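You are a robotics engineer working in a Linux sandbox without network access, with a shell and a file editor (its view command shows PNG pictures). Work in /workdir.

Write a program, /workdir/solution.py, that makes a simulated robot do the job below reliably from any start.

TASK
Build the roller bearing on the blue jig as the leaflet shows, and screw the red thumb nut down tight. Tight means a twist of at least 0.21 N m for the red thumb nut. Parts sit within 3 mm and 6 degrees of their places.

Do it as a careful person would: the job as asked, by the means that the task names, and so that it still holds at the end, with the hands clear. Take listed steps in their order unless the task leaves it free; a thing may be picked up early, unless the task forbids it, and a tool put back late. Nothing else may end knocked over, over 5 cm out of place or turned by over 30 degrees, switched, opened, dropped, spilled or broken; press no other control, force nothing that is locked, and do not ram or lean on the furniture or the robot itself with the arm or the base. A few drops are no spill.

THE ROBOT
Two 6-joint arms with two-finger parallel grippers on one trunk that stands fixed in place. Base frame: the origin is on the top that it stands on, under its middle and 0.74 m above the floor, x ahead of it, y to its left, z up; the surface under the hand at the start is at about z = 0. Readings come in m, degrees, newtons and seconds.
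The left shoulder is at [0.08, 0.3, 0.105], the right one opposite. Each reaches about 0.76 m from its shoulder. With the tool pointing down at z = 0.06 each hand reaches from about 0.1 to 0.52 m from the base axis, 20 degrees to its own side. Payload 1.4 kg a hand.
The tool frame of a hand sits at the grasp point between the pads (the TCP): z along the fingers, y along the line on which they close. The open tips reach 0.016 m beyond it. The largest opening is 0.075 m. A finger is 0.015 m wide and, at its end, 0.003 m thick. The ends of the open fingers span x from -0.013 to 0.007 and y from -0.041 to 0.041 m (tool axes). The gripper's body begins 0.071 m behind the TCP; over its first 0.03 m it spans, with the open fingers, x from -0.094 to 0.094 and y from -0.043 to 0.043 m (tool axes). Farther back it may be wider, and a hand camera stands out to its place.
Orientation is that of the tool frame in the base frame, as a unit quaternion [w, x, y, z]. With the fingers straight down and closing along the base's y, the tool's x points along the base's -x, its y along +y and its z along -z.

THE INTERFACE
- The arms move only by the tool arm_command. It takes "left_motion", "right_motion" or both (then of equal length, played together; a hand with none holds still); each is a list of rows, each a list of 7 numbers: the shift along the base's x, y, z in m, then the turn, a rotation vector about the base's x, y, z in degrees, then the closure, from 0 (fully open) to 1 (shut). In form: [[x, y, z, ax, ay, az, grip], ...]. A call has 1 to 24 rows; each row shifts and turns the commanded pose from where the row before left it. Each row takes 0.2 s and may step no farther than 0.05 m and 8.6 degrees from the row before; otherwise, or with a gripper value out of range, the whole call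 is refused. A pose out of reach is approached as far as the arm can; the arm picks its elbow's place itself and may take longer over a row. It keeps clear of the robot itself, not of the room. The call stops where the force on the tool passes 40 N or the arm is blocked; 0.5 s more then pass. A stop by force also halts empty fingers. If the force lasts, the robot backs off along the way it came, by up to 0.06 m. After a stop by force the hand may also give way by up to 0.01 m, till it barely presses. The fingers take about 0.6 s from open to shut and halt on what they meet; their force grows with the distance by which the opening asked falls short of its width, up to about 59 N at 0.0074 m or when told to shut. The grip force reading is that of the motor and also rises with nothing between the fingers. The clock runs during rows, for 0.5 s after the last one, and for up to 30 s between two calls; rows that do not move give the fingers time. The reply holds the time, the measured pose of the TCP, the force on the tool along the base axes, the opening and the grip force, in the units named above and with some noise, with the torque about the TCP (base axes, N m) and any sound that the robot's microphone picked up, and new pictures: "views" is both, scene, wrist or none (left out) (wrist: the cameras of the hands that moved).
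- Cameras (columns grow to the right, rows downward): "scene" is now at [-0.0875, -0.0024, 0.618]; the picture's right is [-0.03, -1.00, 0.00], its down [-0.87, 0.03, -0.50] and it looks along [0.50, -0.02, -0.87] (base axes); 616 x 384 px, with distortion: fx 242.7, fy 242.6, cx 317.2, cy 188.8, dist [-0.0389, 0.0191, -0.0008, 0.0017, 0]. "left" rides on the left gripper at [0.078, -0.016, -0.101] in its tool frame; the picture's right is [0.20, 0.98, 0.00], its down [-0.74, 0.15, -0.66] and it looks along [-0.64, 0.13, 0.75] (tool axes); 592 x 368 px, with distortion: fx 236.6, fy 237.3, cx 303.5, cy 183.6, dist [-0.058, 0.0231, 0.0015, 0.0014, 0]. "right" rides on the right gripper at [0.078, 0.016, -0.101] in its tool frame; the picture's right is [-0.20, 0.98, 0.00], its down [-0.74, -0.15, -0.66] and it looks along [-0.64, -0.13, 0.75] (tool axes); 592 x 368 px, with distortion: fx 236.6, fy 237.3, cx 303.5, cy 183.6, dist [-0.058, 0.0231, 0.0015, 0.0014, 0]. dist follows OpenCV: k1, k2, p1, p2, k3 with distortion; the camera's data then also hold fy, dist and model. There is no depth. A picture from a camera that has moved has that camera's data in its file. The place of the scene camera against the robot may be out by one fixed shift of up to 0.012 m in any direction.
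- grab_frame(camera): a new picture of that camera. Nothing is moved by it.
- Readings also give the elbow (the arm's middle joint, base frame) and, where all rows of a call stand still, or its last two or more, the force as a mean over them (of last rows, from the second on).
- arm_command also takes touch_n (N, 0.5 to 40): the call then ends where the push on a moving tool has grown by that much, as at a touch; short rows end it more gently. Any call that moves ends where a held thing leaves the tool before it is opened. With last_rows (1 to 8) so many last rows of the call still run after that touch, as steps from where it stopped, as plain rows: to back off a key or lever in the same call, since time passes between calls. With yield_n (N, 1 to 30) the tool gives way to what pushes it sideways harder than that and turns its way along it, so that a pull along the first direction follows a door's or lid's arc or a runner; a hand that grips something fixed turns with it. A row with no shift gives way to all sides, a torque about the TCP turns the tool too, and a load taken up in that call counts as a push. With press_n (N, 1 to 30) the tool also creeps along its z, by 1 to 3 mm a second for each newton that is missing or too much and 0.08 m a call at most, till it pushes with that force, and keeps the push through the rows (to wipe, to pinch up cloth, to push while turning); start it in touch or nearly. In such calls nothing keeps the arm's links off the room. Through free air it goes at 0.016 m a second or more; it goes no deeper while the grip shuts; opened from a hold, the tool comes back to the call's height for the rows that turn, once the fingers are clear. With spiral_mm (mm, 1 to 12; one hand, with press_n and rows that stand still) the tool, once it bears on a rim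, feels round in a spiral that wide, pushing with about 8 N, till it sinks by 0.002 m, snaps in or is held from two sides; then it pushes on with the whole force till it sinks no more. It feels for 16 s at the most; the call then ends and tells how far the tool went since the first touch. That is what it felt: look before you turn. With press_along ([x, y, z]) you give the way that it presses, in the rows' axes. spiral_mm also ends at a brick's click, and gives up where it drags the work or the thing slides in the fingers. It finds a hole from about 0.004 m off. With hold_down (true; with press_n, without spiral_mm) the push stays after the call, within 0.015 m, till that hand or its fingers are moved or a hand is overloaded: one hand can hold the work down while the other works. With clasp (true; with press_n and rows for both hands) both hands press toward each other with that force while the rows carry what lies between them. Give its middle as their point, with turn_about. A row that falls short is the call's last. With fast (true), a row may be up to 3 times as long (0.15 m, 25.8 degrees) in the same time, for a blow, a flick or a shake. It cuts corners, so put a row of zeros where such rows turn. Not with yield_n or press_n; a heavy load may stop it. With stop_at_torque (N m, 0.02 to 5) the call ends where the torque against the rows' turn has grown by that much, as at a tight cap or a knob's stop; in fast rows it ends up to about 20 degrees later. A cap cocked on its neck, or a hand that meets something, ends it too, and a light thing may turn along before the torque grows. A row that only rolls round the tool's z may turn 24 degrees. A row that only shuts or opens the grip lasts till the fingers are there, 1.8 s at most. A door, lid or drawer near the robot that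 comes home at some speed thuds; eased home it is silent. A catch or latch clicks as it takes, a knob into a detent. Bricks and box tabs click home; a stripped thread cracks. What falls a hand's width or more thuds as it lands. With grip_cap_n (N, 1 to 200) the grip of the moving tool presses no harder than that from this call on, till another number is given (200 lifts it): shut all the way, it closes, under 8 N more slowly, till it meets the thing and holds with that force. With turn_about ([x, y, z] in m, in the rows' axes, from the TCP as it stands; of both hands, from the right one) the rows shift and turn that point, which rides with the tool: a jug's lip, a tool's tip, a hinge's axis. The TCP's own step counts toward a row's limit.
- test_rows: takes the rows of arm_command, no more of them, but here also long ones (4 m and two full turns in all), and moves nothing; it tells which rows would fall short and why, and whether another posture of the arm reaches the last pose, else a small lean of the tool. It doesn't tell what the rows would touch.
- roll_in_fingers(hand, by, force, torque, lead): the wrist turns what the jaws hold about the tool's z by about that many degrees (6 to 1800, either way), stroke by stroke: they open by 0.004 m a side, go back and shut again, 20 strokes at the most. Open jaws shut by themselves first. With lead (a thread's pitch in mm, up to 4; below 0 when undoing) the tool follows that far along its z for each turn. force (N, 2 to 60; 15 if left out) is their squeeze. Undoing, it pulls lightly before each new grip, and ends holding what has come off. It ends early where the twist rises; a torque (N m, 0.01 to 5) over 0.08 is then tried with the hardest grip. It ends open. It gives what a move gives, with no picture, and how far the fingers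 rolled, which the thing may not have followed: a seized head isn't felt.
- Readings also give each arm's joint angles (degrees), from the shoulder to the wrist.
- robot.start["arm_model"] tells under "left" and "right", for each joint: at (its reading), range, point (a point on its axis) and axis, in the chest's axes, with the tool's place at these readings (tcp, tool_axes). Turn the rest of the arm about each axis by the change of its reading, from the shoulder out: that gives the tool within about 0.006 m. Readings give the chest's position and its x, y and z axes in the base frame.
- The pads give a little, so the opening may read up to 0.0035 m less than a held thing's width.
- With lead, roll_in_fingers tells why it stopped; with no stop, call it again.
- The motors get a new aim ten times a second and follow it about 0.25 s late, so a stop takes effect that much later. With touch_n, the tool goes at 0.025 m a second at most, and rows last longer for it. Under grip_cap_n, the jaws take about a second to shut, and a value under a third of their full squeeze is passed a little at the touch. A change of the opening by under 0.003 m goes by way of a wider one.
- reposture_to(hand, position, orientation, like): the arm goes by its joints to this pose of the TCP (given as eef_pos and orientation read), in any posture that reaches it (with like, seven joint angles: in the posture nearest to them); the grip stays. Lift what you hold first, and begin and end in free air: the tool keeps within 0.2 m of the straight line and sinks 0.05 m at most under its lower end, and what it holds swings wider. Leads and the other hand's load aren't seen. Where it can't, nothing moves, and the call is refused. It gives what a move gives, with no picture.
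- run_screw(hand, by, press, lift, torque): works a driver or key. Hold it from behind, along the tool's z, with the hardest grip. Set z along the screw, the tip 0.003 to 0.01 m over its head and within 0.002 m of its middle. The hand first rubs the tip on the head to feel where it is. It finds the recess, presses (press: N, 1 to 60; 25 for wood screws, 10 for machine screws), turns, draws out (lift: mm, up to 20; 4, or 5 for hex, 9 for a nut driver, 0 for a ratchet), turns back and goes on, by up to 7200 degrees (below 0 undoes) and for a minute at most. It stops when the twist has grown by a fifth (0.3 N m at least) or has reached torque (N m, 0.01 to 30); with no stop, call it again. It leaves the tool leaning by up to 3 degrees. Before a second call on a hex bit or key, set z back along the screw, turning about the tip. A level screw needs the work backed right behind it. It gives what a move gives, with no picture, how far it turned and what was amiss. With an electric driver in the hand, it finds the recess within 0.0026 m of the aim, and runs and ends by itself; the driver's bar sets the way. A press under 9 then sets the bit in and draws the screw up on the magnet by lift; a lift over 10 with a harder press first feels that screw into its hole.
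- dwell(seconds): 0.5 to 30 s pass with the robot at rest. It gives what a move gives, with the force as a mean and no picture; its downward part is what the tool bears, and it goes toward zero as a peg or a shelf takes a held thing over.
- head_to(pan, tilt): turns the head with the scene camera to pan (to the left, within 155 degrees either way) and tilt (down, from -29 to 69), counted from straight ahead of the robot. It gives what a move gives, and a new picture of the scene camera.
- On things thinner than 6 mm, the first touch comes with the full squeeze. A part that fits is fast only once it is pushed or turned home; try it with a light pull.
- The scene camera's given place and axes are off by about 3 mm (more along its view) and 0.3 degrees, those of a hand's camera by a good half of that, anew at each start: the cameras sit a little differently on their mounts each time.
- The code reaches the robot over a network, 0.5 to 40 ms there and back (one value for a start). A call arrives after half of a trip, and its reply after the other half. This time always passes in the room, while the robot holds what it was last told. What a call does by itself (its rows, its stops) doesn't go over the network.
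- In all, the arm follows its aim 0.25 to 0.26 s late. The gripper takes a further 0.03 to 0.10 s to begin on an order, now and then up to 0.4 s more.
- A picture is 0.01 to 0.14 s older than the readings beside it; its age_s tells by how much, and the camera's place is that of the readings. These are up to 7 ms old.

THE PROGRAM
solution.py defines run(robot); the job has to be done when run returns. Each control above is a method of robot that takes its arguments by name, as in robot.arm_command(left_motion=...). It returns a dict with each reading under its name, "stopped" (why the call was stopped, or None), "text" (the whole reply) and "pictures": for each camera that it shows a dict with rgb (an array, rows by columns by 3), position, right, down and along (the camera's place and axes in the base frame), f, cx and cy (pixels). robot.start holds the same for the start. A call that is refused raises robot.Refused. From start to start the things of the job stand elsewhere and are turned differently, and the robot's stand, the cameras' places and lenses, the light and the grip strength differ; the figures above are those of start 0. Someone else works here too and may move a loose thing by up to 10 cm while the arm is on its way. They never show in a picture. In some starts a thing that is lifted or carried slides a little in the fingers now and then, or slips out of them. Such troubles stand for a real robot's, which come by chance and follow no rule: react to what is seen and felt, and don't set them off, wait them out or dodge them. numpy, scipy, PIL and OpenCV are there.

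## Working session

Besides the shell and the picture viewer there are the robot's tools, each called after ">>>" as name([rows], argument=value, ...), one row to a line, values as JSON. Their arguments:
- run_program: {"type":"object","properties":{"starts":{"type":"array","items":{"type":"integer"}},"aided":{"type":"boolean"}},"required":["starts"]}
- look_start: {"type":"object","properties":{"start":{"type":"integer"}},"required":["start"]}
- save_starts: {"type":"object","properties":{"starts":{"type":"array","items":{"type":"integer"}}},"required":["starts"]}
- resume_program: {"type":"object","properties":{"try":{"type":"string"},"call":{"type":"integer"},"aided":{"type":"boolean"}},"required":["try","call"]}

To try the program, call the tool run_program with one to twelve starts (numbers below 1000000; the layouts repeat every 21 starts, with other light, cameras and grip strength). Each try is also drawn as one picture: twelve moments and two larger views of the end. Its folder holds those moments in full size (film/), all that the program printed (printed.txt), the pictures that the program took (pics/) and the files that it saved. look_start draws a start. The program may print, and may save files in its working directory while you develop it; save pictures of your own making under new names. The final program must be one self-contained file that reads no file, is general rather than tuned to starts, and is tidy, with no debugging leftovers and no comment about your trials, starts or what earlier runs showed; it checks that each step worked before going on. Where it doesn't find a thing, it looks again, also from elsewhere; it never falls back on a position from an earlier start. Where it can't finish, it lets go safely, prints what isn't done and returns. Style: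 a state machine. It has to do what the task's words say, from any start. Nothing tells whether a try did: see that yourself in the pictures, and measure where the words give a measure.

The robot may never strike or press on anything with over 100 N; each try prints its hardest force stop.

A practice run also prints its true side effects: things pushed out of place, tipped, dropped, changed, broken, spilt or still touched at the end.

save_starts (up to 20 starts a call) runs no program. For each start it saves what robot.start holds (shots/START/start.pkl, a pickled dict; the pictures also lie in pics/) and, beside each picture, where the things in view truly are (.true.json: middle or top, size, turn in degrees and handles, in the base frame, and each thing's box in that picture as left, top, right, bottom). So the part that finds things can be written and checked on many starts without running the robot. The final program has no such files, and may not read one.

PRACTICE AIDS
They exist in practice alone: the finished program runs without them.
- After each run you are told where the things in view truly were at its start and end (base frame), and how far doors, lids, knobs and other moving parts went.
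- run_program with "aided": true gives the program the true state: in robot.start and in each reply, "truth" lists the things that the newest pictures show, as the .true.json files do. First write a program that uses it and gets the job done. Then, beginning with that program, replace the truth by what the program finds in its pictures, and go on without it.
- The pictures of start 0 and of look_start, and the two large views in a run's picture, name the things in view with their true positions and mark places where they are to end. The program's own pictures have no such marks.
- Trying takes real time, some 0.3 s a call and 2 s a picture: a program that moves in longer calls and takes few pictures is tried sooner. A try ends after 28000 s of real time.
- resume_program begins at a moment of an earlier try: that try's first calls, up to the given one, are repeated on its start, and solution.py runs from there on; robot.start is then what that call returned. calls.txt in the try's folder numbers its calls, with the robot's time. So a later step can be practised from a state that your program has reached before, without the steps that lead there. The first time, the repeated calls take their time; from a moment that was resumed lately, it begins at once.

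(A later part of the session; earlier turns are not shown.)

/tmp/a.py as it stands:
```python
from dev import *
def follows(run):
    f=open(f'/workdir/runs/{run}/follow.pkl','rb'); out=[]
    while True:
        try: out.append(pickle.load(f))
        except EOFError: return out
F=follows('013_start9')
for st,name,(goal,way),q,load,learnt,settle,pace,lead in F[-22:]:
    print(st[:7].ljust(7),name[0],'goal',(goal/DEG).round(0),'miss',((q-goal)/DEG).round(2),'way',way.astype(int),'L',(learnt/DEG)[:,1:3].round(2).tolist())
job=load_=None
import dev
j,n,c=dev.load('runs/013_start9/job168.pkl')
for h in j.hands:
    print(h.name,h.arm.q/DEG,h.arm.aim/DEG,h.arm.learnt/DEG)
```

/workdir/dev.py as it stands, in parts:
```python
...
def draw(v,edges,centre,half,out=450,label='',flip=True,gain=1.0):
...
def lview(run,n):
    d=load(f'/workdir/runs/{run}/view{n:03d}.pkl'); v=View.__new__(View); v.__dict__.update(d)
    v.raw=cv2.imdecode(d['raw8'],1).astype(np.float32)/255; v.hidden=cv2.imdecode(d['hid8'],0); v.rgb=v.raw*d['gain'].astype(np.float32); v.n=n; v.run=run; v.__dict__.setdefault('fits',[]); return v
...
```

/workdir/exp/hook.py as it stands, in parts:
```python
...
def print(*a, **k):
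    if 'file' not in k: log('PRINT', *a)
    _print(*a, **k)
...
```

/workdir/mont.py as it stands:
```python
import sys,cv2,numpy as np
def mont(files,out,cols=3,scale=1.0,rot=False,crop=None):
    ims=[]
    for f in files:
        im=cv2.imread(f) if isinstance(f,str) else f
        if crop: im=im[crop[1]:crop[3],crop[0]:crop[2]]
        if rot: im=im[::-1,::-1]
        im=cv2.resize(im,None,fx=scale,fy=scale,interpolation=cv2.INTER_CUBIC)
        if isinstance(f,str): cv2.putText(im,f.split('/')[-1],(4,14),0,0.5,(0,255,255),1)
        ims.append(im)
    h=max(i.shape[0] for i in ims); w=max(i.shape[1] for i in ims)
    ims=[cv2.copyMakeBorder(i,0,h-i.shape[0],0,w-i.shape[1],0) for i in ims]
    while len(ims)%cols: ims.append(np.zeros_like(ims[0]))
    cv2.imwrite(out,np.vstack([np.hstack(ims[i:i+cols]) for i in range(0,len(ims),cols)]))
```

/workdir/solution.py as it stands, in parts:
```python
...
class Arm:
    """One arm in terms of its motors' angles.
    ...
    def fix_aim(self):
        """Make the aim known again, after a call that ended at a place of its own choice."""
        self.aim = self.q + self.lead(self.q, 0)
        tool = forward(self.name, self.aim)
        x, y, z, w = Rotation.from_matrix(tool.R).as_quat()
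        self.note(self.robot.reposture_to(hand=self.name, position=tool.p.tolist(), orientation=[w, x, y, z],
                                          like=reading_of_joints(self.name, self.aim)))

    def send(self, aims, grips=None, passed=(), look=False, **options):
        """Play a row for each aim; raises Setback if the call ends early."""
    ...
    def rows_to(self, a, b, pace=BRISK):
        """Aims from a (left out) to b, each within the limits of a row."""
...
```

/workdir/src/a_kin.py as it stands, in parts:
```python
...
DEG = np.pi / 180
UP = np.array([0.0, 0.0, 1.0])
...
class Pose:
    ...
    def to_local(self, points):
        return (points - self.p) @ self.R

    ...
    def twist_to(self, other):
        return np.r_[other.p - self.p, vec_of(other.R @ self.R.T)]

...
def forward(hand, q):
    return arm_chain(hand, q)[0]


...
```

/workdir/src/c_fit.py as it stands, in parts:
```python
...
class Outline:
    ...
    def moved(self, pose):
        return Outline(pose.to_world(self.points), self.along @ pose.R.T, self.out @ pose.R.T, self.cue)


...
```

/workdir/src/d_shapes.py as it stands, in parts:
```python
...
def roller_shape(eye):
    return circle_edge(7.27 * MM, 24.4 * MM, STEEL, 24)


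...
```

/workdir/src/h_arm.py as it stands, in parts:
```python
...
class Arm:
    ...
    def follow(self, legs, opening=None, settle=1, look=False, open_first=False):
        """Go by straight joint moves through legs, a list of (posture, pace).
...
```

```bash
cd /workdir && echo "PP=$PYTHONPATH"; which -a python3 python; PYTHONPATH=$PYTHONPATH:. python3 /tmp/a.py
```

```text
/bin/python3
/bin/python
approac r goal [ 67.  12.   5.  76. -12.  15.] miss [-0.08  0.35 -0.26  0.02  0.11 -0.3 ] way [ 1 -1  1  1 -1  1] L [[0.0, 0.0], [0.0, 0.0]]
approac r goal [ 54. -16.  39.  41.  11.  49.] miss [ 0.18  0.6  -0.51  0.64 -0.39 -0.1 ] way [-1 -1  1 -1  1  1] L [[0.0, 0.0], [0.0, 0.0]]
approac r goal [ 65.  42. -38.  60.  11.  93.] miss [ 0.05  0.63  0.04  0.12 -0.19 -0.18] way [ 1  1 -1  1  0  1] L [[0.0, 0.0], [0.0, 0.0]]
approac r goal [ 26.  51. -51.  87.  -0.  -4.] miss [-0.35 -0.03  0.44 -0.13 -0.17  0.46] way [-1  1 -1  1 -1 -1] L [[0.0, 0.0], [0.0, 0.0]]
approac r goal [-100.    2.    6.   72.    0.    0.] miss [-0.02  0.43 -0.39  0.6  -0.24  0.09] way [-1 -1  1 -1  0  1] L [[0.0, 0.0], [0.0, 0.0]]
approac l goal [-40.  54. -56.  82.   2. 108.] miss [-0.51  1.35 -1.86  1.36 -0.18 -0.32] way [-1  1 -1  1  1  1] L [[-0.03, 0.11], [-0.51, 0.0]]
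approac l goal [-32.  51. -51.  85.   1.  -5.] miss [ 0.08  0.27 -0.46 -0.29 -0.11  0.52] way [ 1 -1  1  1  0 -1] L [[-0.03, 0.11], [-0.51, 0.0]]
approac l goal [-49.  54. -55.  83.   2.  84.] miss [ 0.18  1.62 -1.67  0.9  -0.43 -0.12] way [-1  1 -1 -1  1  1] L [[-0.03, 0.11], [-0.51, 0.0]]
approac l goal [-41.  56. -57.  82.   6. 106.] miss [ 0.65  3.51 -3.38  1.8  -0.27 -0.25] way [ 1  0  0 -1  1  1] L [[-0.03, 0.11], [-0.51, 0.0]]
approac l goal [-32.  52. -51.  85.   1.  -5.] miss [ 0.19  0.24 -0.23 -0.37 -0.02  0.54] way [ 1 -1  1  1 -1 -1] L [[-0.03, 0.11], [-0.51, 0.0]]
approac l goal [-49.  54. -54.  83.   2.  84.] miss [ 0.23  0.86 -1.63  0.53 -0.38 -0.04] way [-1  1 -1 -1  0  1] L [[-0.03, 0.11], [-0.51, 0.0]]
approac l goal [100.   2.   6.  72.  -0.  -0.] miss [-0.16 -0.47  0.19  0.17  0.02  0.48] way [ 1 -1  1 -1 -1 -1] L [[-0.03, 0.11], [-0.51, 0.0]]
approac r goal [ 23.  52. -50.  86.   1.  23.] miss [ 0.48  0.41 -0.05  0.22  0.78 -0.04] way [ 1  1 -1  1  1  1] L [[0.0, 0.0], [0.0, 0.0]]
survey  r goal [-100.    2.    6.   72.   -0.   -0.] miss [-0.12  0.11 -0.02  0.53 -0.21  0.38] way [-1 -1  1 -1 -1 -1] L [[0.0, 0.0], [0.0, 0.0]]
approac r goal [ 28.  51. -49.  86.   0. -32.] miss [ 0.45  0.29 -0.14  0.08  0.79  0.27] way [ 1  1 -1  1  0 -1] L [[0.0, 0.0], [0.0, 0.0]]
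approac r goal [-100.    2.    6.   72.   -0.    0.] miss [-0.14  0.03  0.21  0.2  -0.49 -0.41] way [-1 -1  1 -1 -1  1] L [[0.0, 0.0], [0.0, 0.0]]
approac l goal [-37.  -8.  30.  64.   1.   6.] miss [ 0.41 -0.32  0.14  0.14 -0.35  0.68] way [-1  1  1 -1  1  1] L [[-0.03, 0.11], [-0.51, 0.0]]
approac l goal [-32.  52. -52.  85.   1.  -4.] miss [ 0.08  1.04 -0.61 -0.65 -0.28  0.33] way [ 1  1 -1  1  0 -1] L [[-0.03, 0.11], [-0.51, 0.0]]
approac l goal [ 15. -12.  34.  65.   1.  -2.] miss [-0.11  0.05 -0.15  0.11 -0.01 -0.02] way [ 1 -1  1 -1  0  1] L [[-0.03, 0.11], [-0.51, 0.0]]
approac l goal [-64.  55. -56.  84.   2.  84.] miss [-0.14  1.18 -1.34  0.42 -0.27  0.02] way [-1  1 -1  1  0  1] L [[-0.03, 0.11], [-0.51, 0.0]]
approac l goal [-49.  54. -55.  83.   2.  84.] miss [ 0.43  0.8  -1.03  0.22  0.02  0.19] way [ 1 -1  1 -1  0  0] L [[-0.03, 0.11], [-0.51, 0.0]]
grasp   l goal [-49.  58. -51.  80.   1.  84.] miss [ 0.16  1.1  -0.92  0.78 -0.1   0.02] way [ 0 -1  1 -1  0  0] L [[-0.03, 0.11], [-0.51, 0.0]]
left [-48.7311  58.7634 -61.3024  81.3269   1.1901  83.6014] [-48.7506  57.6086 -60.1773  80.7988   1.1655  83.5978] [[ 0.     -0.0275  0.3507  0.      0.      0.    ]
 [ 0.     -0.7469  0.     -0.2485  0.      0.    ]]
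right [-100.3142    2.2975    5.9075   72.1839   -0.6057   -0.2261] [-100.5       1.4646    6.544    71.2325   -0.87      0.83  ] [[0. 0. 0. 0. 0. 0.]
 [0. 0. 0. 0. 0. 0.]]
```

```bash
cd /workdir && cat >> dev.py <<'E'
def follows(run):
    f=open(f'/workdir/runs/{run}/follow.pkl','rb'); out=[]
    while True:
        try: out.append(pickle.load(f))
        except EOFError: return out
E
cat > /tmp/a.py <<'E'
from dev import *
np.set_printoptions(precision=2)
F=follows('013_start9')
for k,(st,name,(goal,way),q,load,learnt,settle,pace,lead) in enumerate(F):
    if name=='left':
        t=forward(name,goal).twist_to(forward(name,q))
        print(k,st[:7].ljust(7),name[0],(goal/DEG).round(0).astype(int),'miss',((q-goal)/DEG).round(1),way.astype(int),'s',settle,(t[:3]*1e3).round(1),(t[3:]/DEG).round(1))
E
python3 /tmp/a.py | cut -c1-170
```

```text
0 survey  l [100   2   6  72   0   0] miss [-0.3 -0.   0.2  0.1  0.3  0.4] [ 1 -1  1 -1  1  1] s 0 [ 0.3 -1.  -0.6] [-0.3  0.3 -0.6]
2 survey  l [ -68   36  -27   84   12 -107] miss [-0.3  0.   0.3 -0.  -0.3  0.1] [-1  1 -1  1  1 -1] s 3 [-3.6 -0.  -1.5] [ 0.2  0.4 -0.4]
3 survey  l [-18 -32  43  53 -11 -94] miss [-0.3 -0.2  0.   0.2  0.6 -0.2] [ 1 -1  1 -1 -1  1] s 3 [-0.6  0.7 -0.3] [ 0.4 -0.1  0.2]
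4 survey  l [-52  30 -24  84 -12 -90] miss [-0.1  0.4  0.2 -0.1  0.2 -0.3] [-1  1 -1  1 -1  1] s 3 [-0.3 -0.1 -4. ] [0.6 0.2 0.2]
5 survey  l [-25 -13  28  77  12  37] miss [-0.3  0.4 -0.   0.  -0.2 -0.3] [ 1 -1  1 -1  1  1] s 3 [-0.5 -1.6 -1.3] [0.  0.4 0. ]
6 survey  l [-13 -42  51  55  10  96] miss [-0.4  0.3 -0.2  0.2  0.2 -0.5] [ 1 -1  1 -1 -1  1] s 3 [-0.1 -0.7  0.2] [0.1 0.2 0.1]
7 survey  l [-32  25 -10  79 -11 109] miss [-0.   0.2  0.8 -0.4  0.3 -0.2] [-1  1 -1  1 -1  1] s 3 [-1.2  1.9 -4.8] [0.6 0.3 0.1]
8 approac l [-17  36 -23  75   1  -6] miss [-0.2  0.4 -0.4  0.3 -0.2  0.2] [ 1  1 -1 -1  1 -1] s 2 [-0.5 -2.  -0.7] [-0.1  0.4 -0.4]
9 grasp   l [-17  37 -13  63   1  -5] miss [-0.2  0.1 -0.1  0.1 -0.1  0. ] [ 0  1  1 -1  0  0] s 2 [-0.3 -1.4 -0.1] [-0.1  0.1 -0.2]
10 carry   l [-17   7   9  73   1  -6] miss [-0.1  0.5  0.1 -0.2 -0.  -0. ] [ 0 -1  1 -1  0  0] s 2 [ 0.4 -0.6 -2.8] [ 0.1  0.4 -0. ]
11 entry   l [-17   7  14  65   1  -5] miss [-0.2  0.8 -0.4 -0.1  0.2 -0. ] [ 0 -1  1 -1  0  0] s 3 [ 2.  -1.2 -2. ] [ 0.2  0.2 -0.2]
12 entry   l [-17   8  17  62   1  -5] miss [-0.1  0.6 -0.2  0.  -0.  -0.2] [ 0 -1  1 -1  0  0] s 2 [ 0.2 -0.9 -1.8] [0.1 0.4 0.1]
13 entry   l [-17  11  23  54   1  -5] miss [-0.2 -0.2 -0.4  0.6  0.  -0.2] [ 0  1  1 -1  0  0] s 2 [ 0.  -1.   2.8] [-0.  -0.1  0. ]
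14 release l [-17   7  10  70   1  -5] miss [-0.1  0.1  0.2 -0.2 -0.   0. ] [ 0 -1 -1  1  0  0] s 2 [-0.2 -0.2 -1.4] [ 0.   0.1 -0.1]
15 approac l [28 21  0 67  1 -1] miss [ 0.1  0.4  0.2  0.1  0.  -0.1] [ 1  1  1 -1  1  1] s 2 [-1.5 -0.4 -2.7] [-0.3  0.6  0.1]
16 grasp   l [29 23 10 55  1  0] miss [-0.1 -0.1  0.4  0.  -0.1 -0.2] [ 0  1  1 -1  0  0] s 2 [-1.6 -1.6 -0.6] [-0.2  0.2  0.2]
17 carry   l [-20  13   2  73   1   6] miss [-0.2 -0.   0.2 -0.2 -0.4 -0. ] [-1  1  0  1  0  1] s 2 [-1.  -1.8 -0.9] [-0.3  0.2 -0.2]
18 entry   l [-20  14  15  57   1   6] miss [-0.   0.5 -0.2 -0.1 -0.2  0.1] [ 0 -1  1 -1  0  0] s 3 [ 0.8 -1.  -1.7] [-0.1  0.3 -0.1]
19 entry   l [-20  15  17  54   0   7] miss [ 0.  -0.1 -0.5  0.6  0.1 -0.2] [ 0 -1  1 -1  0  0] s 2 [0.2 0.  2.3] [0.1 0.  0.2]
20 release l [-20  12   4  71   0   6] miss [ 0.2  0.1 -0.   0.1 -0.1  0.1] [ 0 -1 -1  1  0  0] s 2 [ 0.1  0.9 -0.4] [-0.   0.2  0.1]
21 approac l [-70  27 -10  71   1   2] miss [-0.3 -0.   0.2  0.  -0.2  0.2] [-1  1 -1  0  1 -1] s 2 [-2.5 -0.1 -0.6] [ 0.1  0.3 -0.5]
22 grasp   l [-70  28   0  59   1   2] miss [-0.1  0.3 -0.4  0.5 -0.1  0. ] [ 0  1  1 -1  0  0] s 2 [-1.  -0.3 -0.1] [ 0.3  0.2 -0.2]
23 entry   l [-13  15   8  64   1 -17] miss [ 0.1  0.   0.3 -0.3  0.  -0.2] [ 0 -1  1 -1  0  0] s 3 [-0.2  0.4 -1.2] [0.  0.  0.3]
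24 entry   l [-13  15  12  60   1 -17] miss [-0.1  0.4 -0.2 -0.1  0.1 -0.1] [ 0 -1  1 -1  0  0] s 2 [ 0.6 -0.5 -1.5] [ 0.1  0.2 -0.1]
25 release l [-13  14   2  71   1 -17] miss [-0.  -0.3  0.3 -0.1 -0.  -0.3] [ 0 -1 -1  1  0  0] s 2 [-0.8 -0.4  0.1] [-0.1 -0.1  0.3]
26 approac l [-82  22  -2  68   1   5] miss [-0.2 -0.   0.4  0.  -0.2 -0.1] [-1  1 -1 -1  0  1] s 2 [-1.9  1.5 -1.4] [ 0.3  0.2 -0. ]
27 grasp   l [-82  23   7  57   1   5] miss [-0.1  0.   0.   0.2 -0.  -0.1] [ 0  1  1 -1  0  0] s 2 [-1.   0.9 -0.3] [ 0.3  0.1 -0. ]
28 entry   l [-27  -3  28  61   2  31] miss [ 0.  -0.1  0.1 -0.1  0.1 -0. ] [ 0 -1  1 -1  0  0] s 3 [-0.   0.2 -0.3] [ 0.  -0.1  0.1]
29 entry   l [-26  -3  31  57   1  31] miss [ 0.  -0.   0.   0.1  0.   0. ] [ 0 -1  1 -1  0  0] s 2 [-0.4  0.4  0. ] [0.  0.1 0. ]
30 release l [-26  -4  22  68   1  31] miss [-0.1 -0.1  0.2 -0.2 -0.7 -0.2] [ 0 -1 -1  1  0  0] s 2 [-1.4 -2.4 -0.9] [-0.7  0.2 -0. ]
31 approac l [-52  -1  24  64   1  36] miss [-0.1  0.1  0.2  0.  -0.3 -0.3] [-1  1  1 -1  1  1] s 2 [-2.  -0.1 -1.3] [0.1 0.5 0.1]
32 grasp   l [-52   2  34  52   1  35] miss [ 0.2 -0.   0.   0.  -0.2 -0.1] [ 0  1  1 -1  0  0] s 2 [-0.1  0.3 -0. ] [-0.1  0.1  0.2]
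33 entry   l [ -1   0  25  61   1 -64] miss [-0.1  0.1  0.  -0.3  0.2 -0.4] [ 0 -1  1 -1  0  0] s 3 [ 1.1 -0.4 -0.8] [ 0.1 -0.1  0.3]
34 entry   l [ -1   0  29  57   1 -65] miss [-0.   0.3 -0.3  0.2  0.1 -0. ] [ 0 -1  1 -1  0  0] s 2 [ 0.4  0.  -0.1] [ 0.1  0.2 -0. ]
35 release l [ -1  -1  19  69   1 -65] miss [ 0.  -0.2  0.3 -0.4  0.  -0.4] [ 0 -1 -1  1  0  0] s 2 [ 0.3 -0.1 -0.7] [-0.  -0.2  0.4]
36 approac l [-32  51 -50  85   1  -5] miss [-0.1  1.4 -2.9 -0.4 -0.3 -0.4] [-1  1 -1  1  0  1] s 2 [ 8.1 -7.1  0.9] [-1.3 -1.5  0.3]
37 approac l [-61   1  22  64   1  -4] miss [ 0.1  0.  -0.1  0.1 -0.3 -0.1] [-1 -1  1 -1  0  1] s 2 [-0.2 -0.2  0.2] [-0.1  0.3  0.2]
38 grasp   l [-60   4  32  52   1  -4] miss [ 0.1 -0.   0.1  0.1 -0.3 -0.1] [ 0  1  1 -1  0  0] s 2 [-0.8  0.5 -0. ] [-0.   0.3  0.2]
39 entry   l [-31   7  18  62   1  41] miss [ 0.2  0.1 -0.  -0.1 -0.2  0.1] [ 0 -1  1 -1  0  0] s 3 [ 0.5  0.3 -0.8] [-0.1  0.1  0.1]
40 entry   l [-31   7  21  58   0  41] miss [-0.   0.1 -0.1  0.  -0.   0.2] [ 0 -1  1 -1  0  0] s 2 [ 0.4 -0.4 -0. ] [-0.   0.  -0.2]
41 release l [-31   6  11  69   0  41] miss [-0.1  0.   0.  -0.1 -0.   0. ] [ 0 -1 -1  1  0  0] s 2 [-0.  -0.5 -0.1] [-0.  -0.  -0.1]
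42 approac l [-83  -2  25  64   1 -11] miss [ 0.  -0.2  0.1  0.3 -0.2  0.4] [-1 -1  1 -1  1 -1] s 2 [-0.4  1.6  0.5] [ 0.1  0.2 -0.4]
43 grasp   l [-83   1  35  52   1 -11] miss [-0.  -0.2  0.1  0.1 -0.3  0.2] [ 0  1  1 -1  0  0] s 2 [-0.9  0.5  0.5] [-0.   0.3 -0.2]
44 entry   l [ -9  12  12  63   1 -27] miss [ 0.2  0.2 -0.2  0.   0.1 -0.1] [ 0 -1  1 -1  0  0] s 3 [1.2 1.  0.2] [ 0.  -0.   0.4]
45 entry   l [ -8  12  15  59   0 -27] miss [ 0.   0.2 -0.  -0.2 -0.  -0.1] [ 0 -1  1 -1  0  0] s 2 [ 0.8 -0.  -0.7] [-0.  -0.   0.1]
46 release l [ -8  11   6  70   0 -28] miss [-0.   0.1 -0.  -0.4 -0.   0.2] [ 0 -1 -1  1  0  0] s 2 [ 1.5 -0.3 -0.4] [-0.  -0.3 -0.3]
47 approac l [ 15 -13  34  65   1  -3] miss [-0.1 -0.3 -0.2  0.2 -0.2 -0.3] [ 1 -1  1 -1  1  1] s 2 [ 0.4 -1.2  1.8] [-0.1 -0.4  0.1]
48 approac l [-64  55 -57  85   2  83] miss [-0.3  0.4 -0.9  0.5 -0.3 -0.2] [-1  1 -1  1  0  1] s 2 [-2.9 -1.8  0.4] [-0.1  0.3 -0.1]
49 approac l [-48  53 -54  83   2  83] miss [ 0.3  0.8 -0.6  0.7  0.2  0. ] [ 1 -1  1 -1  0  0] s 2 [ 0.8  3.2 -4.2] [0.8 0.5 0.3]
50 approac l [-42  55 -56  81   6 105] miss [ 0.6  2.6 -2.6  1.3 -0.2 -0.4] [ 1  1 -1 -1  1  1] s 2 [  3.8   3.5 -11.6] [0.7 1.1 0.9]
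51 approac l [-32  50 -50  84   1  -5] miss [ 0.1  0.7 -0.5  0.4 -0.   0.5] [ 1 -1  1  1 -1 -1] s 2 [ 0.5  1.1 -2.9] [ 0.3  0.4 -0.3]
52 approac l [-49  53 -54  83   2  83] miss [ 0.1  1.4 -1.9  1.  -0.3 -0.4] [-1  1 -1 -1  0  1] s 2 [ 0.5 -0.9 -3.4] [0.1 0.5 0.4]
53 approac l [-42  55 -57  82   6 105] miss [ 0.5  2.4 -2.2  1.  -0.3 -0.5] [ 1  1 -1 -1  1  1] s 2 [  2.8   2.4 -11.4] [0.5 1.1 0.9]
54 approac l [-32  50 -49  84   1  -5] miss [ 0.   0.5 -0.2  0.5  0.   0.2] [ 1 -1  1  1 -1 -1] s 2 [-1.   1.3 -2.7] [ 0.5  0.6 -0.1]
55 approac l [-49  53 -54  83   2  83] miss [ 0.1  1.6 -2.9  0.9 -0.3 -0.2] [-1  1 -1 -1  0  1] s 2 [ 3.  -3.1 -0.6] [-0.6  0.   0.3]
56 approac l [100   2   6  72   0   0] miss [-0.1 -0.2  0.   0.1  0.   0.5] [ 1 -1  1 -1 -1 -1] s 0 [ 0.1 -0.8  0.9] [ 0.1  0.1 -0.5]
65 approac l [-40  54 -56  82   2 108] miss [-0.5  1.3 -1.9  1.4 -0.2 -0.3] [-1  1 -1  1  1  1] s 2 [-3.6 -3.7 -3.9] [ 0.4  0.8 -0.2]
66 approac l [-32  51 -51  85   1  -5] miss [ 0.1  0.3 -0.5 -0.3 -0.1  0.5] [ 1 -1  1  1  0 -1] s 2 [ 2.6 -0.8 -0.4] [-0.3 -0.4 -0.5]
67 approac l [-49  54 -55  83   2  84] miss [ 0.2  1.6 -1.7  0.9 -0.4 -0.1] [-1  1 -1 -1  1  1] s 2 [ 0.7 -0.2 -6.7] [0.3 0.9 0.2]
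68 approac l [-41  56 -57  82   6 106] miss [ 0.7  3.5 -3.4  1.8 -0.3 -0.2] [ 1  0  0 -1  1  1] s 2 [  3.8   3.8 -16.1] [1.  1.6 0.9]
69 approac l [-32  52 -51  85   1  -5] miss [ 0.2  0.2 -0.2 -0.4 -0.   0.5] [ 1 -1  1  1 -1 -1] s 2 [ 2.9  0.5 -1. ] [-0.2 -0.3 -0.3]
70 approac l [-49  54 -54  83   2  84] miss [ 0.2  0.9 -1.6  0.5 -0.4 -0. ] [-1  1 -1 -1  0  1] s 2 [ 2.2 -1.1 -0.1] [-0.4  0.1  0.2]
71 approac l [100   2   6  72   0   0] miss [-0.2 -0.5  0.2  0.2  0.   0.5] [ 1 -1  1 -1 -1 -1] s 0 [ 0.7 -1.7  1.3] [ 0.1  0.1 -0.6]
76 approac l [-37  -8  30  64   1   6] miss [ 0.4 -0.3  0.1  0.1 -0.4  0.7] [-1  1  1 -1  1  1] s 2 [-0.4  1.5  0.5] [-0.3  0.2 -0.3]
77 approac l [-32  52 -52  85   1  -4] miss [ 0.1  1.  -0.6 -0.6 -0.3  0.3] [ 1  1 -1  1  0 -1] s 2 [ 3.7 -2.2 -5.7] [-0.3 -0.  -0.3]
78 approac l [ 15 -12  34  65   1  -2] miss [-0.1  0.1 -0.1  0.1 -0.  -0. ] [ 1 -1  1 -1  0  1] s 2 [ 0.3 -0.3  0.5] [-0.   0.  -0.1]
79 approac l [-64  55 -56  84   2  84] miss [-0.1  1.2 -1.3  0.4 -0.3  0. ] [-1  1 -1  1  0  1] s 2 [-0.9 -2.7 -4.1] [ 0.1  0.4 -0.2]
80 approac l [-49  54 -55  83   2  84] miss [ 0.4  0.8 -1.   0.2  0.   0.2] [ 1 -1  1 -1  0  0] s 2 [ 4.1  1.3 -2. ] [ 0.  -0.   0.2]
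81 grasp   l [-49  58 -51  80   1  84] miss [ 0.2  1.1 -0.9  0.8 -0.1  0. ] [ 0 -1  1 -1  0  0] s 2 [-0.1  1.7 -5.3] [0.7 0.7 0.1]
```

```bash
cd /workdir && cat > exp/e_far.py <<'E'

def run(robot):
    np.set_printoptions(precision=2, suppress=True, linewidth=200)
    arm = Arm(robot, 'left'); arm.fix_aim()
    def go(q, rest=3):
        arm.send(arm.rows_to(arm.aim, q, 0.03) + [q] * rest)
        return (arm.q - q) / DEG
    for p in ([-41, 50, -57, 82, 6, 106], [-41, 50, -57, 82, 0, 0], [-41, 42, -45, 82, 6, 106], [-41, 30, -30, 82, 6, 106], [-41, 56, -57, 60, 6, 106]):
        q = np.array(p) * DEG
        print(p, 'arrive', go(q), 'rest', go(q, 8))
        for j in (1, 2):
            d = np.eye(6)[j] * 4 * DEG
            go(q + d, 0); a = go(q); go(q - d, 0); b = go(q)
            print('  j', j + 1, 'down', a[1:4], 'up', b[1:4], 'centre %.2f half %.2f' % ((a[j] + b[j]) / 2, (a[j] - b[j]) / 2))
    print(arm.reply['text'])
E
cat src/*.py exp/e_far.py > solution.py
```

```text
(no output)
```

>>> run_program(starts=[9])

```text
start 9: the program ran to its end; ended at 74 s after 51 calls; force stops 0; side effects: none; picture: runs/014_start9/film.png
truly, at the start (base frame, m): bearing roller middle [0.436, 0.072, 0.013], turned 25.0 degrees; bearing roller middle [0.429, -0.04, 0.013], turned 17.0 degrees; bearing roller middle [0.221, 0.192, 0.013], turned 67.0 degrees; bearing roller middle [0.093, 0.085, 0.013], turned -73.0 degrees; bearing roller middle [0.232, 0.137, 0.013], turned 2.0 degrees; bearing roller middle [0.123, -0.019, 0.013], turned -156.0 degrees; bearing roller middle [0.329, -0.122, 0.013], turned 87.0 degrees; bearing roller middle [0.227, 0.345, 0.013], turned -75.0 degrees; bearing roller middle [0.497, -0.001, 0.013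], turned 150.0 degrees; bearing roller middle [0.462, -0.108, 0.013], turned -21.0 degrees; bearing roller middle [0.195, -0.023, 0.013], turned -145.0 degrees; bearing roller middle [0.182, 0.103, 0.013], turned -52.0 degrees; ribbed inner ring middle [0.437, 0.187, 0.016], turned 146.0 degrees; brass cage middle [0.322, 0.441, 0.013], turned 86.0 degrees; wide outer ring middle [0.046, 0.493, 0.018], turned 62.0 degrees; thin angle ring middle [0.437, 0.349, 0.007], turned 1.0 degrees
truly, at the end (base frame, m): bearing roller middle [0.436, 0.072, 0.013], turned 25.0 degrees; bearing roller middle [0.429, -0.04, 0.013], turned 17.0 degrees; bearing roller middle [0.221, 0.192, 0.013], turned 67.0 degrees; bearing roller middle [0.093, 0.085, 0.013], turned -73.0 degrees; bearing roller middle [0.232, 0.137, 0.013], turned 2.0 degrees; bearing roller middle [0.123, -0.019, 0.013], turned -156.0 degrees; bearing roller middle [0.329, -0.122, 0.013], turned 87.0 degrees; bearing roller middle [0.227, 0.345, 0.013], turned -75.0 degrees; bearing roller middle [0.497, -0.001, 0.013], turned 150.0 degrees; bearing roller middle [0.462, -0.108, 0.013], turned -21.0 degrees; bearing roller middle [0.195, -0.023, 0.013], turned -145.0 degrees; bearing roller middle [0.182, 0.103, 0.013], turned -52.0 degrees; ribbed inner ring middle [0.437, 0.187, 0.016], turned 146.0 degrees; brass cage middle [0.322, 0.441, 0.013], turned 86.0 degrees; wide outer ring middle [0.046, 0.493, 0.018], turned 62.0 degrees; thin angle ring middle [0.437, 0.349, 0.007], turned 1.0 degrees
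[-41, 50, -57, 82, 6, 106] arrive [ 0.18 -1.32  0.87 -0.73 -0.8  -0.72] rest [ 0.17 -1.29  0.8  -0.71 -0.81 -0.69]
  j 2 down [ 2.28 -0.61  0.21] up [-0.78  0.   -0.12] centre 0.75 half 1.53
  j 3 down [-0.73 -0.02 -0.31] up [-0.04 -0.21  0.51] centre -0.11 half 0.10
[-41, 50, -57, 82, 0, 0] arrive [ 0.12 -0.12  0.57  0.08  0.69  0.61] rest [ 0.11 -0.1   0.49  0.08  0.7   0.51]
  j 2 down [ 2.  -0.4  0.2] up [-1.72  0.78  0.07] centre 0.14 half 1.86
  j 3 down [-1.38  1.02 -0.19] up [-0.2  -0.59  0.32] centre 0.22 half 0.80
[-41, 42, -45, 82, 6, 106] arrive [ 0.08  1.6  -0.13  0.28 -1.09 -0.71] rest [ 0.07  1.57 -0.09  0.23 -1.06 -0.68]
  j 2 down [ 1.09  0.29 -0.  ] up [-1.86  1.12 -0.39] centre -0.38 half 1.47
  j 3 down [-1.32  0.81 -0.38] up [-1.31  0.81 -0.37] centre 0.81 half 0.00
[-41, 30, -30, 82, 6, 106] arrive [ 0.06  0.34 -0.07  0.21 -0.87 -0.2 ] rest [ 0.06  0.34 -0.06  0.22 -0.86 -0.2 ]
  j 2 down [ 2.06 -0.1   0.31] up [-1.19 -0.09  0.21] centre 0.43 half 1.62
  j 3 down [-1.1   0.81  0.22] up [-1.08 -0.79  0.19] centre 0.01 half 0.80
[-41, 56, -57, 60, 6, 106] arrive [ 0.03 -1.63  1.69  0.3  -0.47 -0.29] rest [ 0.03 -1.62  1.68  0.28 -0.47 -0.28]
  j 2 down [ 1.91  1.41 -0.4 ] up [-1.89  0.97 -0.35] centre 0.01 half 1.90
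  j 3 down [-1.61  0.97 -0.73] up [-1.18  0.18 -0.34] centre 0.58 half 0.40
time_s: 73.5
left_eef_pos: [0.5621, -0.0593, 0.133]
left_orientation: [0.21, 0.915, 0.288, 0.188]
left_ft_force: [2.0, -0.5, 0.8]
left_mean force: [0.56, -0.77, 1.05]
left_ft_torque: [-0.02, -0.02, 0.03]
left_gripper_width: 0.0749
left_finger_force: 0.0
left_joint angles: [41.0, 54.8, 0.0, 33.2, 59.7, 95.5, -105.7]
left_elbow: [0.2381, 0.1456, 0.2575]
right_eef_pos: [0.3984, -0.2936, 0.1214]
right_orientation: [-0.01, 0.004, 1.0, 0.007]
right_ft_force: [0.3, -0.4, -0.1]
right_mean force: [-0.27, 0.16, -0.02]
right_ft_torque: [-0.04, 0.02, 0.02]
right_gripper_width: 0.0751
right_finger_force: 0.0
right_joint angles: [0.6, 25.9, 0.0, 73.7, 81.5, 89.2, 1.0]
right_elbow: [0.1933, -0.2977, 0.3433]
left joints allow a turn about the tool's z of: [10.0, -10.0]
chest position: [0.0001, 0.0002, 0.1049]
chest axes: [[1.0, 0.0, 0.0], [0.0, 1.0, 0.0], [0.0, 0.0, 1.0]]
head pan, tilt: [23.2, 55.3]
```

```bash
cd /workdir && grep -v "arm_command\|swung\|miss \|look bias\|fit sight\|held\|watch_built" runs/013_start1/trace.txt | cut -c1-330 | tail -45; grep "== choose 0" runs/013_start1/trace.txt | cut -c1-600; grep "== choose 0" runs/013_start9/trace.txt | cut -c1-600
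```

```text
[218  499.1] == approach 12
[219  504.2]       fit fit_part roller_shape sup 0.88 n 21 d [-4.37 -1.06 -0.05] [-0.21  0.34 -0.  ]
[219  504.2] == grasp 12
[229  517.0] == set_down 12
[232  526.4] == choose 12
[232  526.4]    built [('inn', array([-0.32,  0.5 ]), 0.1), ('cag', array([-0.85,  0.25]), 3.0)] jig [314.85 115.76   0.  ] -0.6
[232  526.4]    move ('right', 'roller', array([180.84, -14.37,   0.  ]), 'pitch 0', 'cost 0.44', 'q', array([66.38, 18.47,  2.77, 67.01,  1.97,  5.21]), 'spot', None) cpu 0.7
[232  526.4] == approach 12
[233  529.2]       fit fit_part roller_shape sup 0.83 n 20 d [ 3.5   1.5  -0.02] [-0.08  0.14 -0.  ]
[233  529.2] == choose 12
[233  529.2]    built [('inn', array([-0.32,  0.5 ]), 0.1), ('cag', array([-0.85,  0.25]), 3.0)] jig [314.69 115.58   0.  ] -0.6
[233  529.2]    move None cpu 0.4
[233  529.2] == survey 12
[235  536.5]     head_to {'pan': 0, 'tilt': 62}
[236  538.0]     head_to {'pan': 45, 'tilt': 62}
[237  540.1]     head_to {'pan': -45, 'tilt': 62}
[237  540.1] == choose 12 [('out', 371, 470), ('cla', 440, 62), ('ang', 218, 380), ('thu', 461, -197), ('rol', 401, -270), ('rol', 185, -13), ('rol', 698, -337)]
[237  540.1]    built [('inn', array([-0.32,  0.5 ]), 0.1), ('cag', array([-0.85,  0.25]), 3.0)] jig [314.57 115.87   0.  ] -0.6
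[237  540.1]    move ('right', 'roller', array([ 401.15, -270.15,    0.  ]), 'pitch 0', 'cost 0.44', 'q', array([ 4.55, 25.9 , -7.63, 69.96,  1.97,  3.46]), 'spot', None) cpu 0.6
[237  540.1] == approach 12
[238  550.9]       fit fit_part roller_shape sup 0.83 n 20 d [-2.06 -2.48 -0.  ] [ 0.06 -0.03 -0.  ]
[238  550.9] == choose 12
[238  550.9]    built [('inn', array([-0.32,  0.5 ]), 0.1), ('cag', array([-0.85,  0.25]), 3.0)] jig [314.57 115.87   0.  ] -0.6
[238  550.9]    move ('right', 'roller', array([184.84, -12.72,   0.  ]), 'pitch 0', 'cost 0.44', 'q', array([65.83, 19.25,  1.68, 67.3 ,  1.97,  4.74]), 'spot', None) cpu 0.7
[238  550.9] == approach 12
[239  555.0]       fit fit_part roller_shape sup 0.88 n 21 d [-0.39  0.02 -0.02] [ 0.04  0.06 -0.  ]
[239  555.0] == grasp 12
[242  559.9] == carry 12
[242  559.9] == entry 12
[244  567.0] == line_up 12
[244  567.0] == entry 12
[246  569.6] == insert 12
[246  569.6] == entry 12
[247  572.2] == release 12
[248  574.6] == choose 13
[248  574.6]    built [('inn', array([ 0.78, -0.42]), 0.1), ('cag', array([-0.85,  0.25]), 3.0)] jig [314.53 116.     0.  ] -0.6
[248  574.6]    move ('right', 'roller', array([ 697.82, -336.82,    0.  ]), 'pitch 40', 'cost 1.26', 'q', array([ -3.67,  65.44, -68.25,  47.99,   4.45,  -3.96]), 'spot', array([ 0.18, -0.03,  0.  ])) cpu 0.7
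[248  574.6] == approach 13
[250  581.8]       fit fit_part roller_shape sup 0.00 n 0 d [0. 0. 0.] [0. 0. 0.]
[250  581.8] == choose 13
[250  581.8]    built [('inn', array([ 0.78, -0.42]), 0.1), ('cag', array([-0.85,  0.25]), 3.0)] jig [314.53 116.     0.  ] -0.6
[250  581.8]    move None cpu 0.3
[250  581.8] == give_up 13
[250  581.8] PRINT Not done: roller, outer ring, angle ring, clamp disc, thumb nut
[250  581.8] end
[ 13   41.5] == choose 0 [('out', 373, 474), ('ang', 220, 383), ('cla', 447, 67), ('inn', 194, 200), ('cag', 351, 316), ('thu', 469, -193), ('rol', 229, 46), ('rol', 115, 147), ('rol', 298, 16), ('rol', 158, -31), ('rol', 200, -22), ('rol', 397, -85), ('rol', 239, -231), ('rol', 401, -217), ('rol', 109, 2), ('rol', 411, -267), ('rol', 552, -166), ('rol', 439, -26), ('rol', 418, 518)]
[ 14   44.1] == choose 0 [('out', 39, 495), ('ang', 430, 350), ('inn', 430, 190), ('cag', 316, 445), ('thu', 111, -118), ('rol', 190, -23), ('rol', 119, -18), ('rol', 227, 139), ('rol', 216, 193), ('rol', 430, 73), ('rol', 177, 104), ('rol', 457, -106), ('rol', 324, -121), ('rol', 88, 86), ('rol', 424, -39), ('rol', 492, 1), ('rol', 221, 346), ('rol', 699, -126), ('rol', 701, -229)]
```

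```bash
cd /workdir && sed -n '/== choose 7/,$p' runs/013_start9/trace.txt | grep -v "arm_command\|swung\|miss \|look bias\|held\|watch_built\|built\|== " | cut -c1-220 | head -70
```

```text
[115  244.0]    move ('left', 'roller', array([220.89, 345.98,   0.  ]), 'pitch 0', 'cost 0.27', 'q', array([ 15.25, -12.52,  33.56,  65.39,   1.12,  -3.1 ]), 'spot', None) cpu 0.4
[116  246.7]       fit sight jig_shape sup 0.88 n 102 d [-0.77  0.45 -2.38] [-0.13  0.07  0.15]
[116  246.7]       fit fit_part roller_shape sup 0.83 n 20 d [-3.58  1.5   0.01] [ 0.02 -0.13  0.  ]
[116  246.7]    move ('left', 'roller', array([ 323.96, -121.2 ,    0.  ]), 'pitch 0', 'cost 0.48', 'q', array([-63.65,  54.77, -57.36,  84.59,   1.53,  83.02]), 'spot', None) cpu 0.4
[117  252.8]       fit sight tray_shape sup 0.80 n 103 d [0.93 0.22 1.77] [-0.14  0.32  0.2 ]
[117  252.8]       fit fit_part roller_shape sup 0.67 n 16 d [-2.06  0.85  0.01] [ 0. -0. -0.]
[117  252.8]    move ('left', 'roller', array([421.59, -36.04,   0.  ]), 'pitch 0', 'cost 0.48', 'q', array([-48.66,  52.8 , -53.69,  82.88,   1.53,  83.01]), 'spot', None) cpu 0.4
[118  255.6]       fit sight tray_shape sup 0.90 n 190 d [-1.5  -2.22  1.73] [-0.3   0.5  -0.15]
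[118  255.6]       fit fit_part roller_shape sup 0.79 n 19 d [-0.53 -1.69  0.01] [-0.02 -0.02 -0.  ]
[118  255.6]    move ('left', 'roller', array([489.32,   1.12,   0.  ]), 'pitch -5', 'cost 1.21', 'q', array([-41.68,  54.92, -55.95,  81.43,   6.35, 105.1 ]), 'spot', None) cpu 0.5
[119  258.3]       fit sight tray_shape sup 1.00 n 91 d [-1.47 -1.28  0.87] [ 0.03  0.69 -0.2 ]
[119  258.3]       fit sight jig_shape sup 1.00 n 32 d [-0.91 -0.87  0.36] [ 0.2   0.12 -0.29]
[119  258.3]       fit fit_part roller_shape sup 0.83 n 20 d [ 0.14 -0.5   0.02] [-0.07  0.04  0.  ]
[119  258.3]    move ('left', 'roller', array([427.51,  73.78,   0.  ]), 'pitch 0', 'cost 0.27', 'q', array([-32.  ,  50.53, -49.71,  84.2 ,   1.13,  -5.3 ]), 'spot', None) cpu 0.4
[120  263.5]       fit sight tray_shape sup 0.84 n 53 d [-0.06  0.69  2.52] [-0.05  0.44  0.03]
[120  263.5]       fit fit_part roller_shape sup 0.46 n 11 d [ 0.7  -0.45 -0.02] [-0.02  0.11  0.  ]
[120  263.5]    move ('left', 'roller', array([420.61, -36.48,   0.  ]), 'pitch 0', 'cost 0.48', 'q', array([-48.82,  52.83, -53.46,  82.65,   1.54,  82.9 ]), 'spot', None) cpu 0.3
[121  267.8]       fit sight tray_shape sup 0.91 n 197 d [-0.58  0.26  0.11] [ 0.18  0.56 -0.03]
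[121  267.8]       fit fit_part roller_shape sup 0.75 n 18 d [ 0.21 -0.87  0.01] [ 0.01  0.01 -0.  ]
[121  267.8]    move ('left', 'roller', array([489.46,   0.61,   0.  ]), 'pitch -5', 'cost 1.21', 'q', array([-41.74,  55.27, -56.48,  81.65,   6.36, 105.07]), 'spot', None) cpu 0.4
[122  270.4]       fit sight tray_shape sup 1.00 n 94 d [-0.93 -1.69  0.66] [-0.16  0.53 -0.14]
[122  270.4]       fit sight jig_shape sup 1.00 n 30 d [-0.7  -1.22 -0.03] [ 0.3   0.15 -0.2 ]
[122  270.4]       fit fit_part roller_shape sup 0.71 n 17 d [-0.23  0.49  0.01] [-0.02  0.02  0.  ]
[122  270.4]    move ('left', 'roller', array([427.48,  74.12,   0.  ]), 'pitch 0', 'cost 0.27', 'q', array([-31.99,  50.52, -49.55,  84.08,   1.13,  -5.26]), 'spot', None) cpu 0.5
[123  275.6]       fit sight tray_shape sup 0.83 n 54 d [-0.01  0.2   1.89] [ 0.35 -0.02  0.05]
[123  275.6]       fit fit_part roller_shape sup 0.58 n 14 d [ 0.01 -0.23  0.  ] [ 0.09 -0.01 -0.  ]
[123  275.6]    move ('left', 'roller', array([420.91, -36.43,   0.  ]), 'pitch 0', 'cost 0.48', 'q', array([-48.8 ,  52.97, -53.59,  82.66,   1.55,  82.94]), 'spot', None) cpu 0.3
[124  280.3]       fit sight tray_shape sup 0.92 n 200 d [-0.23  0.14  0.5 ] [ 0.1   0.47 -0.11]
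[124  280.3]       fit fit_part roller_shape sup 0.79 n 19 d [ 0.   -1.05  0.  ] [ 0.    0.01 -0.  ]
[124  280.3]    move ('right', 'roller', array([ 454.63, -105.29,    0.  ]), 'pitch 0', 'cost 0.01', 'q', array([ 26.61,  51.06, -50.68,  86.61,  -0.02,  -3.39]), 'spot', array([ 0.18, -0.03,  0.  ])) cpu 1.2
[128  297.4]       fit sight tray_shape sup 1.00 n 205 d [ 7.12 -7.62  0.81] [-0.72  1.57  0.58]
[128  297.4]       fit sight jig_shape sup 1.00 n 41 d [ 3.12 -7.94 -1.54] [ 0.77  1.46 -0.18]
[129  300.6]       fit sight tray_shape sup 1.00 n 230 d [-0.46  0.68 -5.16] [0.56 0.2  0.44]
[129  300.6]       fit sight jig_shape sup 1.00 n 47 d [-4.5  -0.32 -1.77] [2.41 0.87 1.04]
[130  304.1]       fit sight tray_shape sup 0.77 n 94 d [-0.51  0.37  3.48] [-0.02 -0.11  0.09]
[130  304.1]       fit sight jig_shape sup 0.97 n 116 d [-1.11  0.62  3.47] [0.22 0.39 0.27]
[131  308.9]       fit sight tray_shape sup 1.00 n 235 d [0.09 1.26 1.41] [-0.08 -0.13  0.2 ]
[131  308.9]       fit sight jig_shape sup 0.96 n 25 d [-3.24  3.22 -0.69] [-0.16 -0.02  0.15]
[132  312.5]       fit sight tray_shape sup 1.00 n 212 d [-3.74  1.71 -0.59] [0.25 0.67 0.24]
[132  312.5]       fit sight jig_shape sup 0.91 n 75 d [-5.42  1.7   0.21] [0.23 0.86 0.42]
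[133  316.4]       fit sight jig_shape sup 0.97 n 106 d [-0.15 -0.21  0.26] [-0.05  0.23  0.06]
[134  320.6]       fit sight tray_shape sup 1.00 n 18 d [-2.14 -0.06  0.12] [ 0.03 -0.02  0.45]
[134  320.6]       fit fit_part roller_shape sup 0.50 n 12 d [ 5.79  8.41 -0.03] [-0.04  0.18 -0.  ]
[134  320.6]    move ('left', 'roller', array([491.12,   7.65,   0.  ]), 'pitch 0', 'cost 0.73', 'q', array([-40.3 ,  54.29, -55.5 ,  81.66,   1.63, 107.36]), 'spot', None) cpu 0.7
[137  335.1]       fit sight tray_shape sup 0.99 n 134 d [ 2.23  0.62 -0.33] [-0.09  0.08  0.23]
[137  335.1]       fit sight jig_shape sup 1.00 n 31 d [ 0.95  0.61 -0.49] [0.05 0.01 0.3 ]
[137  335.1]       fit fit_part roller_shape sup 0.79 n 19 d [4.7  0.45 0.01] [-0.02 -0.    0.  ]
[137  335.1]    move ('left', 'roller', array([433.05,  79.69,   0.  ]), 'pitch 0', 'cost 0.27', 'q', array([-31.97,  51.49, -51.29,  84.72,   1.14,  -4.34]), 'spot', None) cpu 0.4
[138  340.4]       fit sight tray_shape sup 0.86 n 44 d [-0.88  1.46  2.1 ] [0.27 0.72 0.05]
[138  340.4]       fit fit_part roller_shape sup 0.46 n 11 d [ 1.07  1.31 -0.01] [ 0.06  0.07 -0.  ]
[138  340.4]    move ('left', 'roller', array([428.15, -31.39,   0.  ]), 'pitch 0', 'cost 0.48', 'q', array([-48.69,  53.64, -54.8 ,  83.13,   1.55,  83.96]), 'spot', None) cpu 0.4
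[139  345.2]       fit sight tray_shape sup 0.92 n 191 d [-0.15 -0.82  0.62] [-0.08  0.36 -0.05]
[139  345.2]       fit fit_part roller_shape sup 0.71 n 17 d [-0.34 -1.18  0.02] [-0.    0.05 -0.  ]
[139  345.2]    move ('left', 'roller', array([495.92,   7.33,   0.  ]), 'pitch -5', 'cost 1.22', 'q', array([-41.58,  55.63, -56.98,  81.64,   6.33, 106.15]), 'spot', None) cpu 0.5
[140  347.9]       fit sight tray_shape sup 1.00 n 76 d [-0.9  -1.2   0.23] [ 0.1   0.4  -0.16]
[140  347.9]       fit sight jig_shape sup 1.00 n 33 d [-0.71 -0.98  0.14] [ 0.18  0.1  -0.22]
[140  347.9]       fit fit_part roller_shape sup 0.62 n 15 d [ 0.2  -0.73  0.01] [-0.06  0.04  0.  ]
[140  347.9]    move ('left', 'roller', array([432.98,  79.22,   0.  ]), 'pitch 0', 'cost 0.27', 'q', array([-32.04,  51.6 , -51.43,  84.8 ,   1.14,  -4.38]), 'spot', None) cpu 0.4
[141  353.2]       fit sight tray_shape sup 0.88 n 45 d [-0.26  3.37  4.92] [0.67 0.69 0.12]
[141  353.2]       fit fit_part roller_shape sup 0.46 n 11 d [-0.23  1.49 -0.01] [-0.02  0.07  0.  ]
[141  353.2]    move ('left', 'roller', array([427.5 , -31.46,   0.  ]), 'pitch 0', 'cost 0.48', 'q', array([-48.76,  53.47, -54.42,  82.94,   1.55,  83.91]), 'spot', None) cpu 0.5
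[142  358.0]       fit sight tray_shape sup 0.91 n 194 d [-0.92 -0.04  0.02] [ 0.09  0.44 -0.16]
[142  358.0]       fit fit_part roller_shape sup 0.79 n 19 d [ 0.3  -0.87  0.02] [-0.    0.04  0.  ]
[142  358.0]    move ('right', 'roller', array([462.81, -99.95,   0.  ]), 'pitch 0', 'cost 0.02', 'q', array([ 22.91,  51.79, -49.96,  86.44,   0.48,  23.03]), 'spot', array([ 0.18, -0.01,  0.  ])) cpu 1.5
[146  373.5]       fit fit_part roller_shape sup 0.46 n 11 d [ 0.05 -2.09 -0.02] [0.01 0.04 0.  ]
[146  373.5]    move None cpu 1.1
[148  381.7]     head_to {'pan': 0, 'tilt': 62}
[149  383.3]     head_to {'pan': 45, 'tilt': 62}
[150  385.4]     head_to {'pan': -45, 'tilt': 62}
[150  385.4]       fit sight tray_shape sup 1.00 n 264 d [3.69 0.26 4.92] [ 0.25  0.65 -0.89]
```

```bash
cd /workdir && cat > /tmp/a.py <<'E'
from dev import *
ims=[]
for run,ns in (('013_start9',(116,117,118,119,120,134,140,146)),('013_start1',(219,233,238,239))):
    for n in ns:
        v=lview(run,n)
        f=[f for f in v.fits if f[0]=='fit_part'][0]
        p=f[3]; e=roller_shape(p.to_local(f[4].p)).moved(p)
        ims.append(draw(v,[e[::2]],p.p+UP*0.012,0.03,300,f'{n} {f[5]:.2f}'))
cv2.imwrite('v/a.png',np.vstack([np.hstack(ims[k:k+4]) for k in (0,4,8)]))
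E
python3 /tmp/a.py
```

```text
(no output)
```

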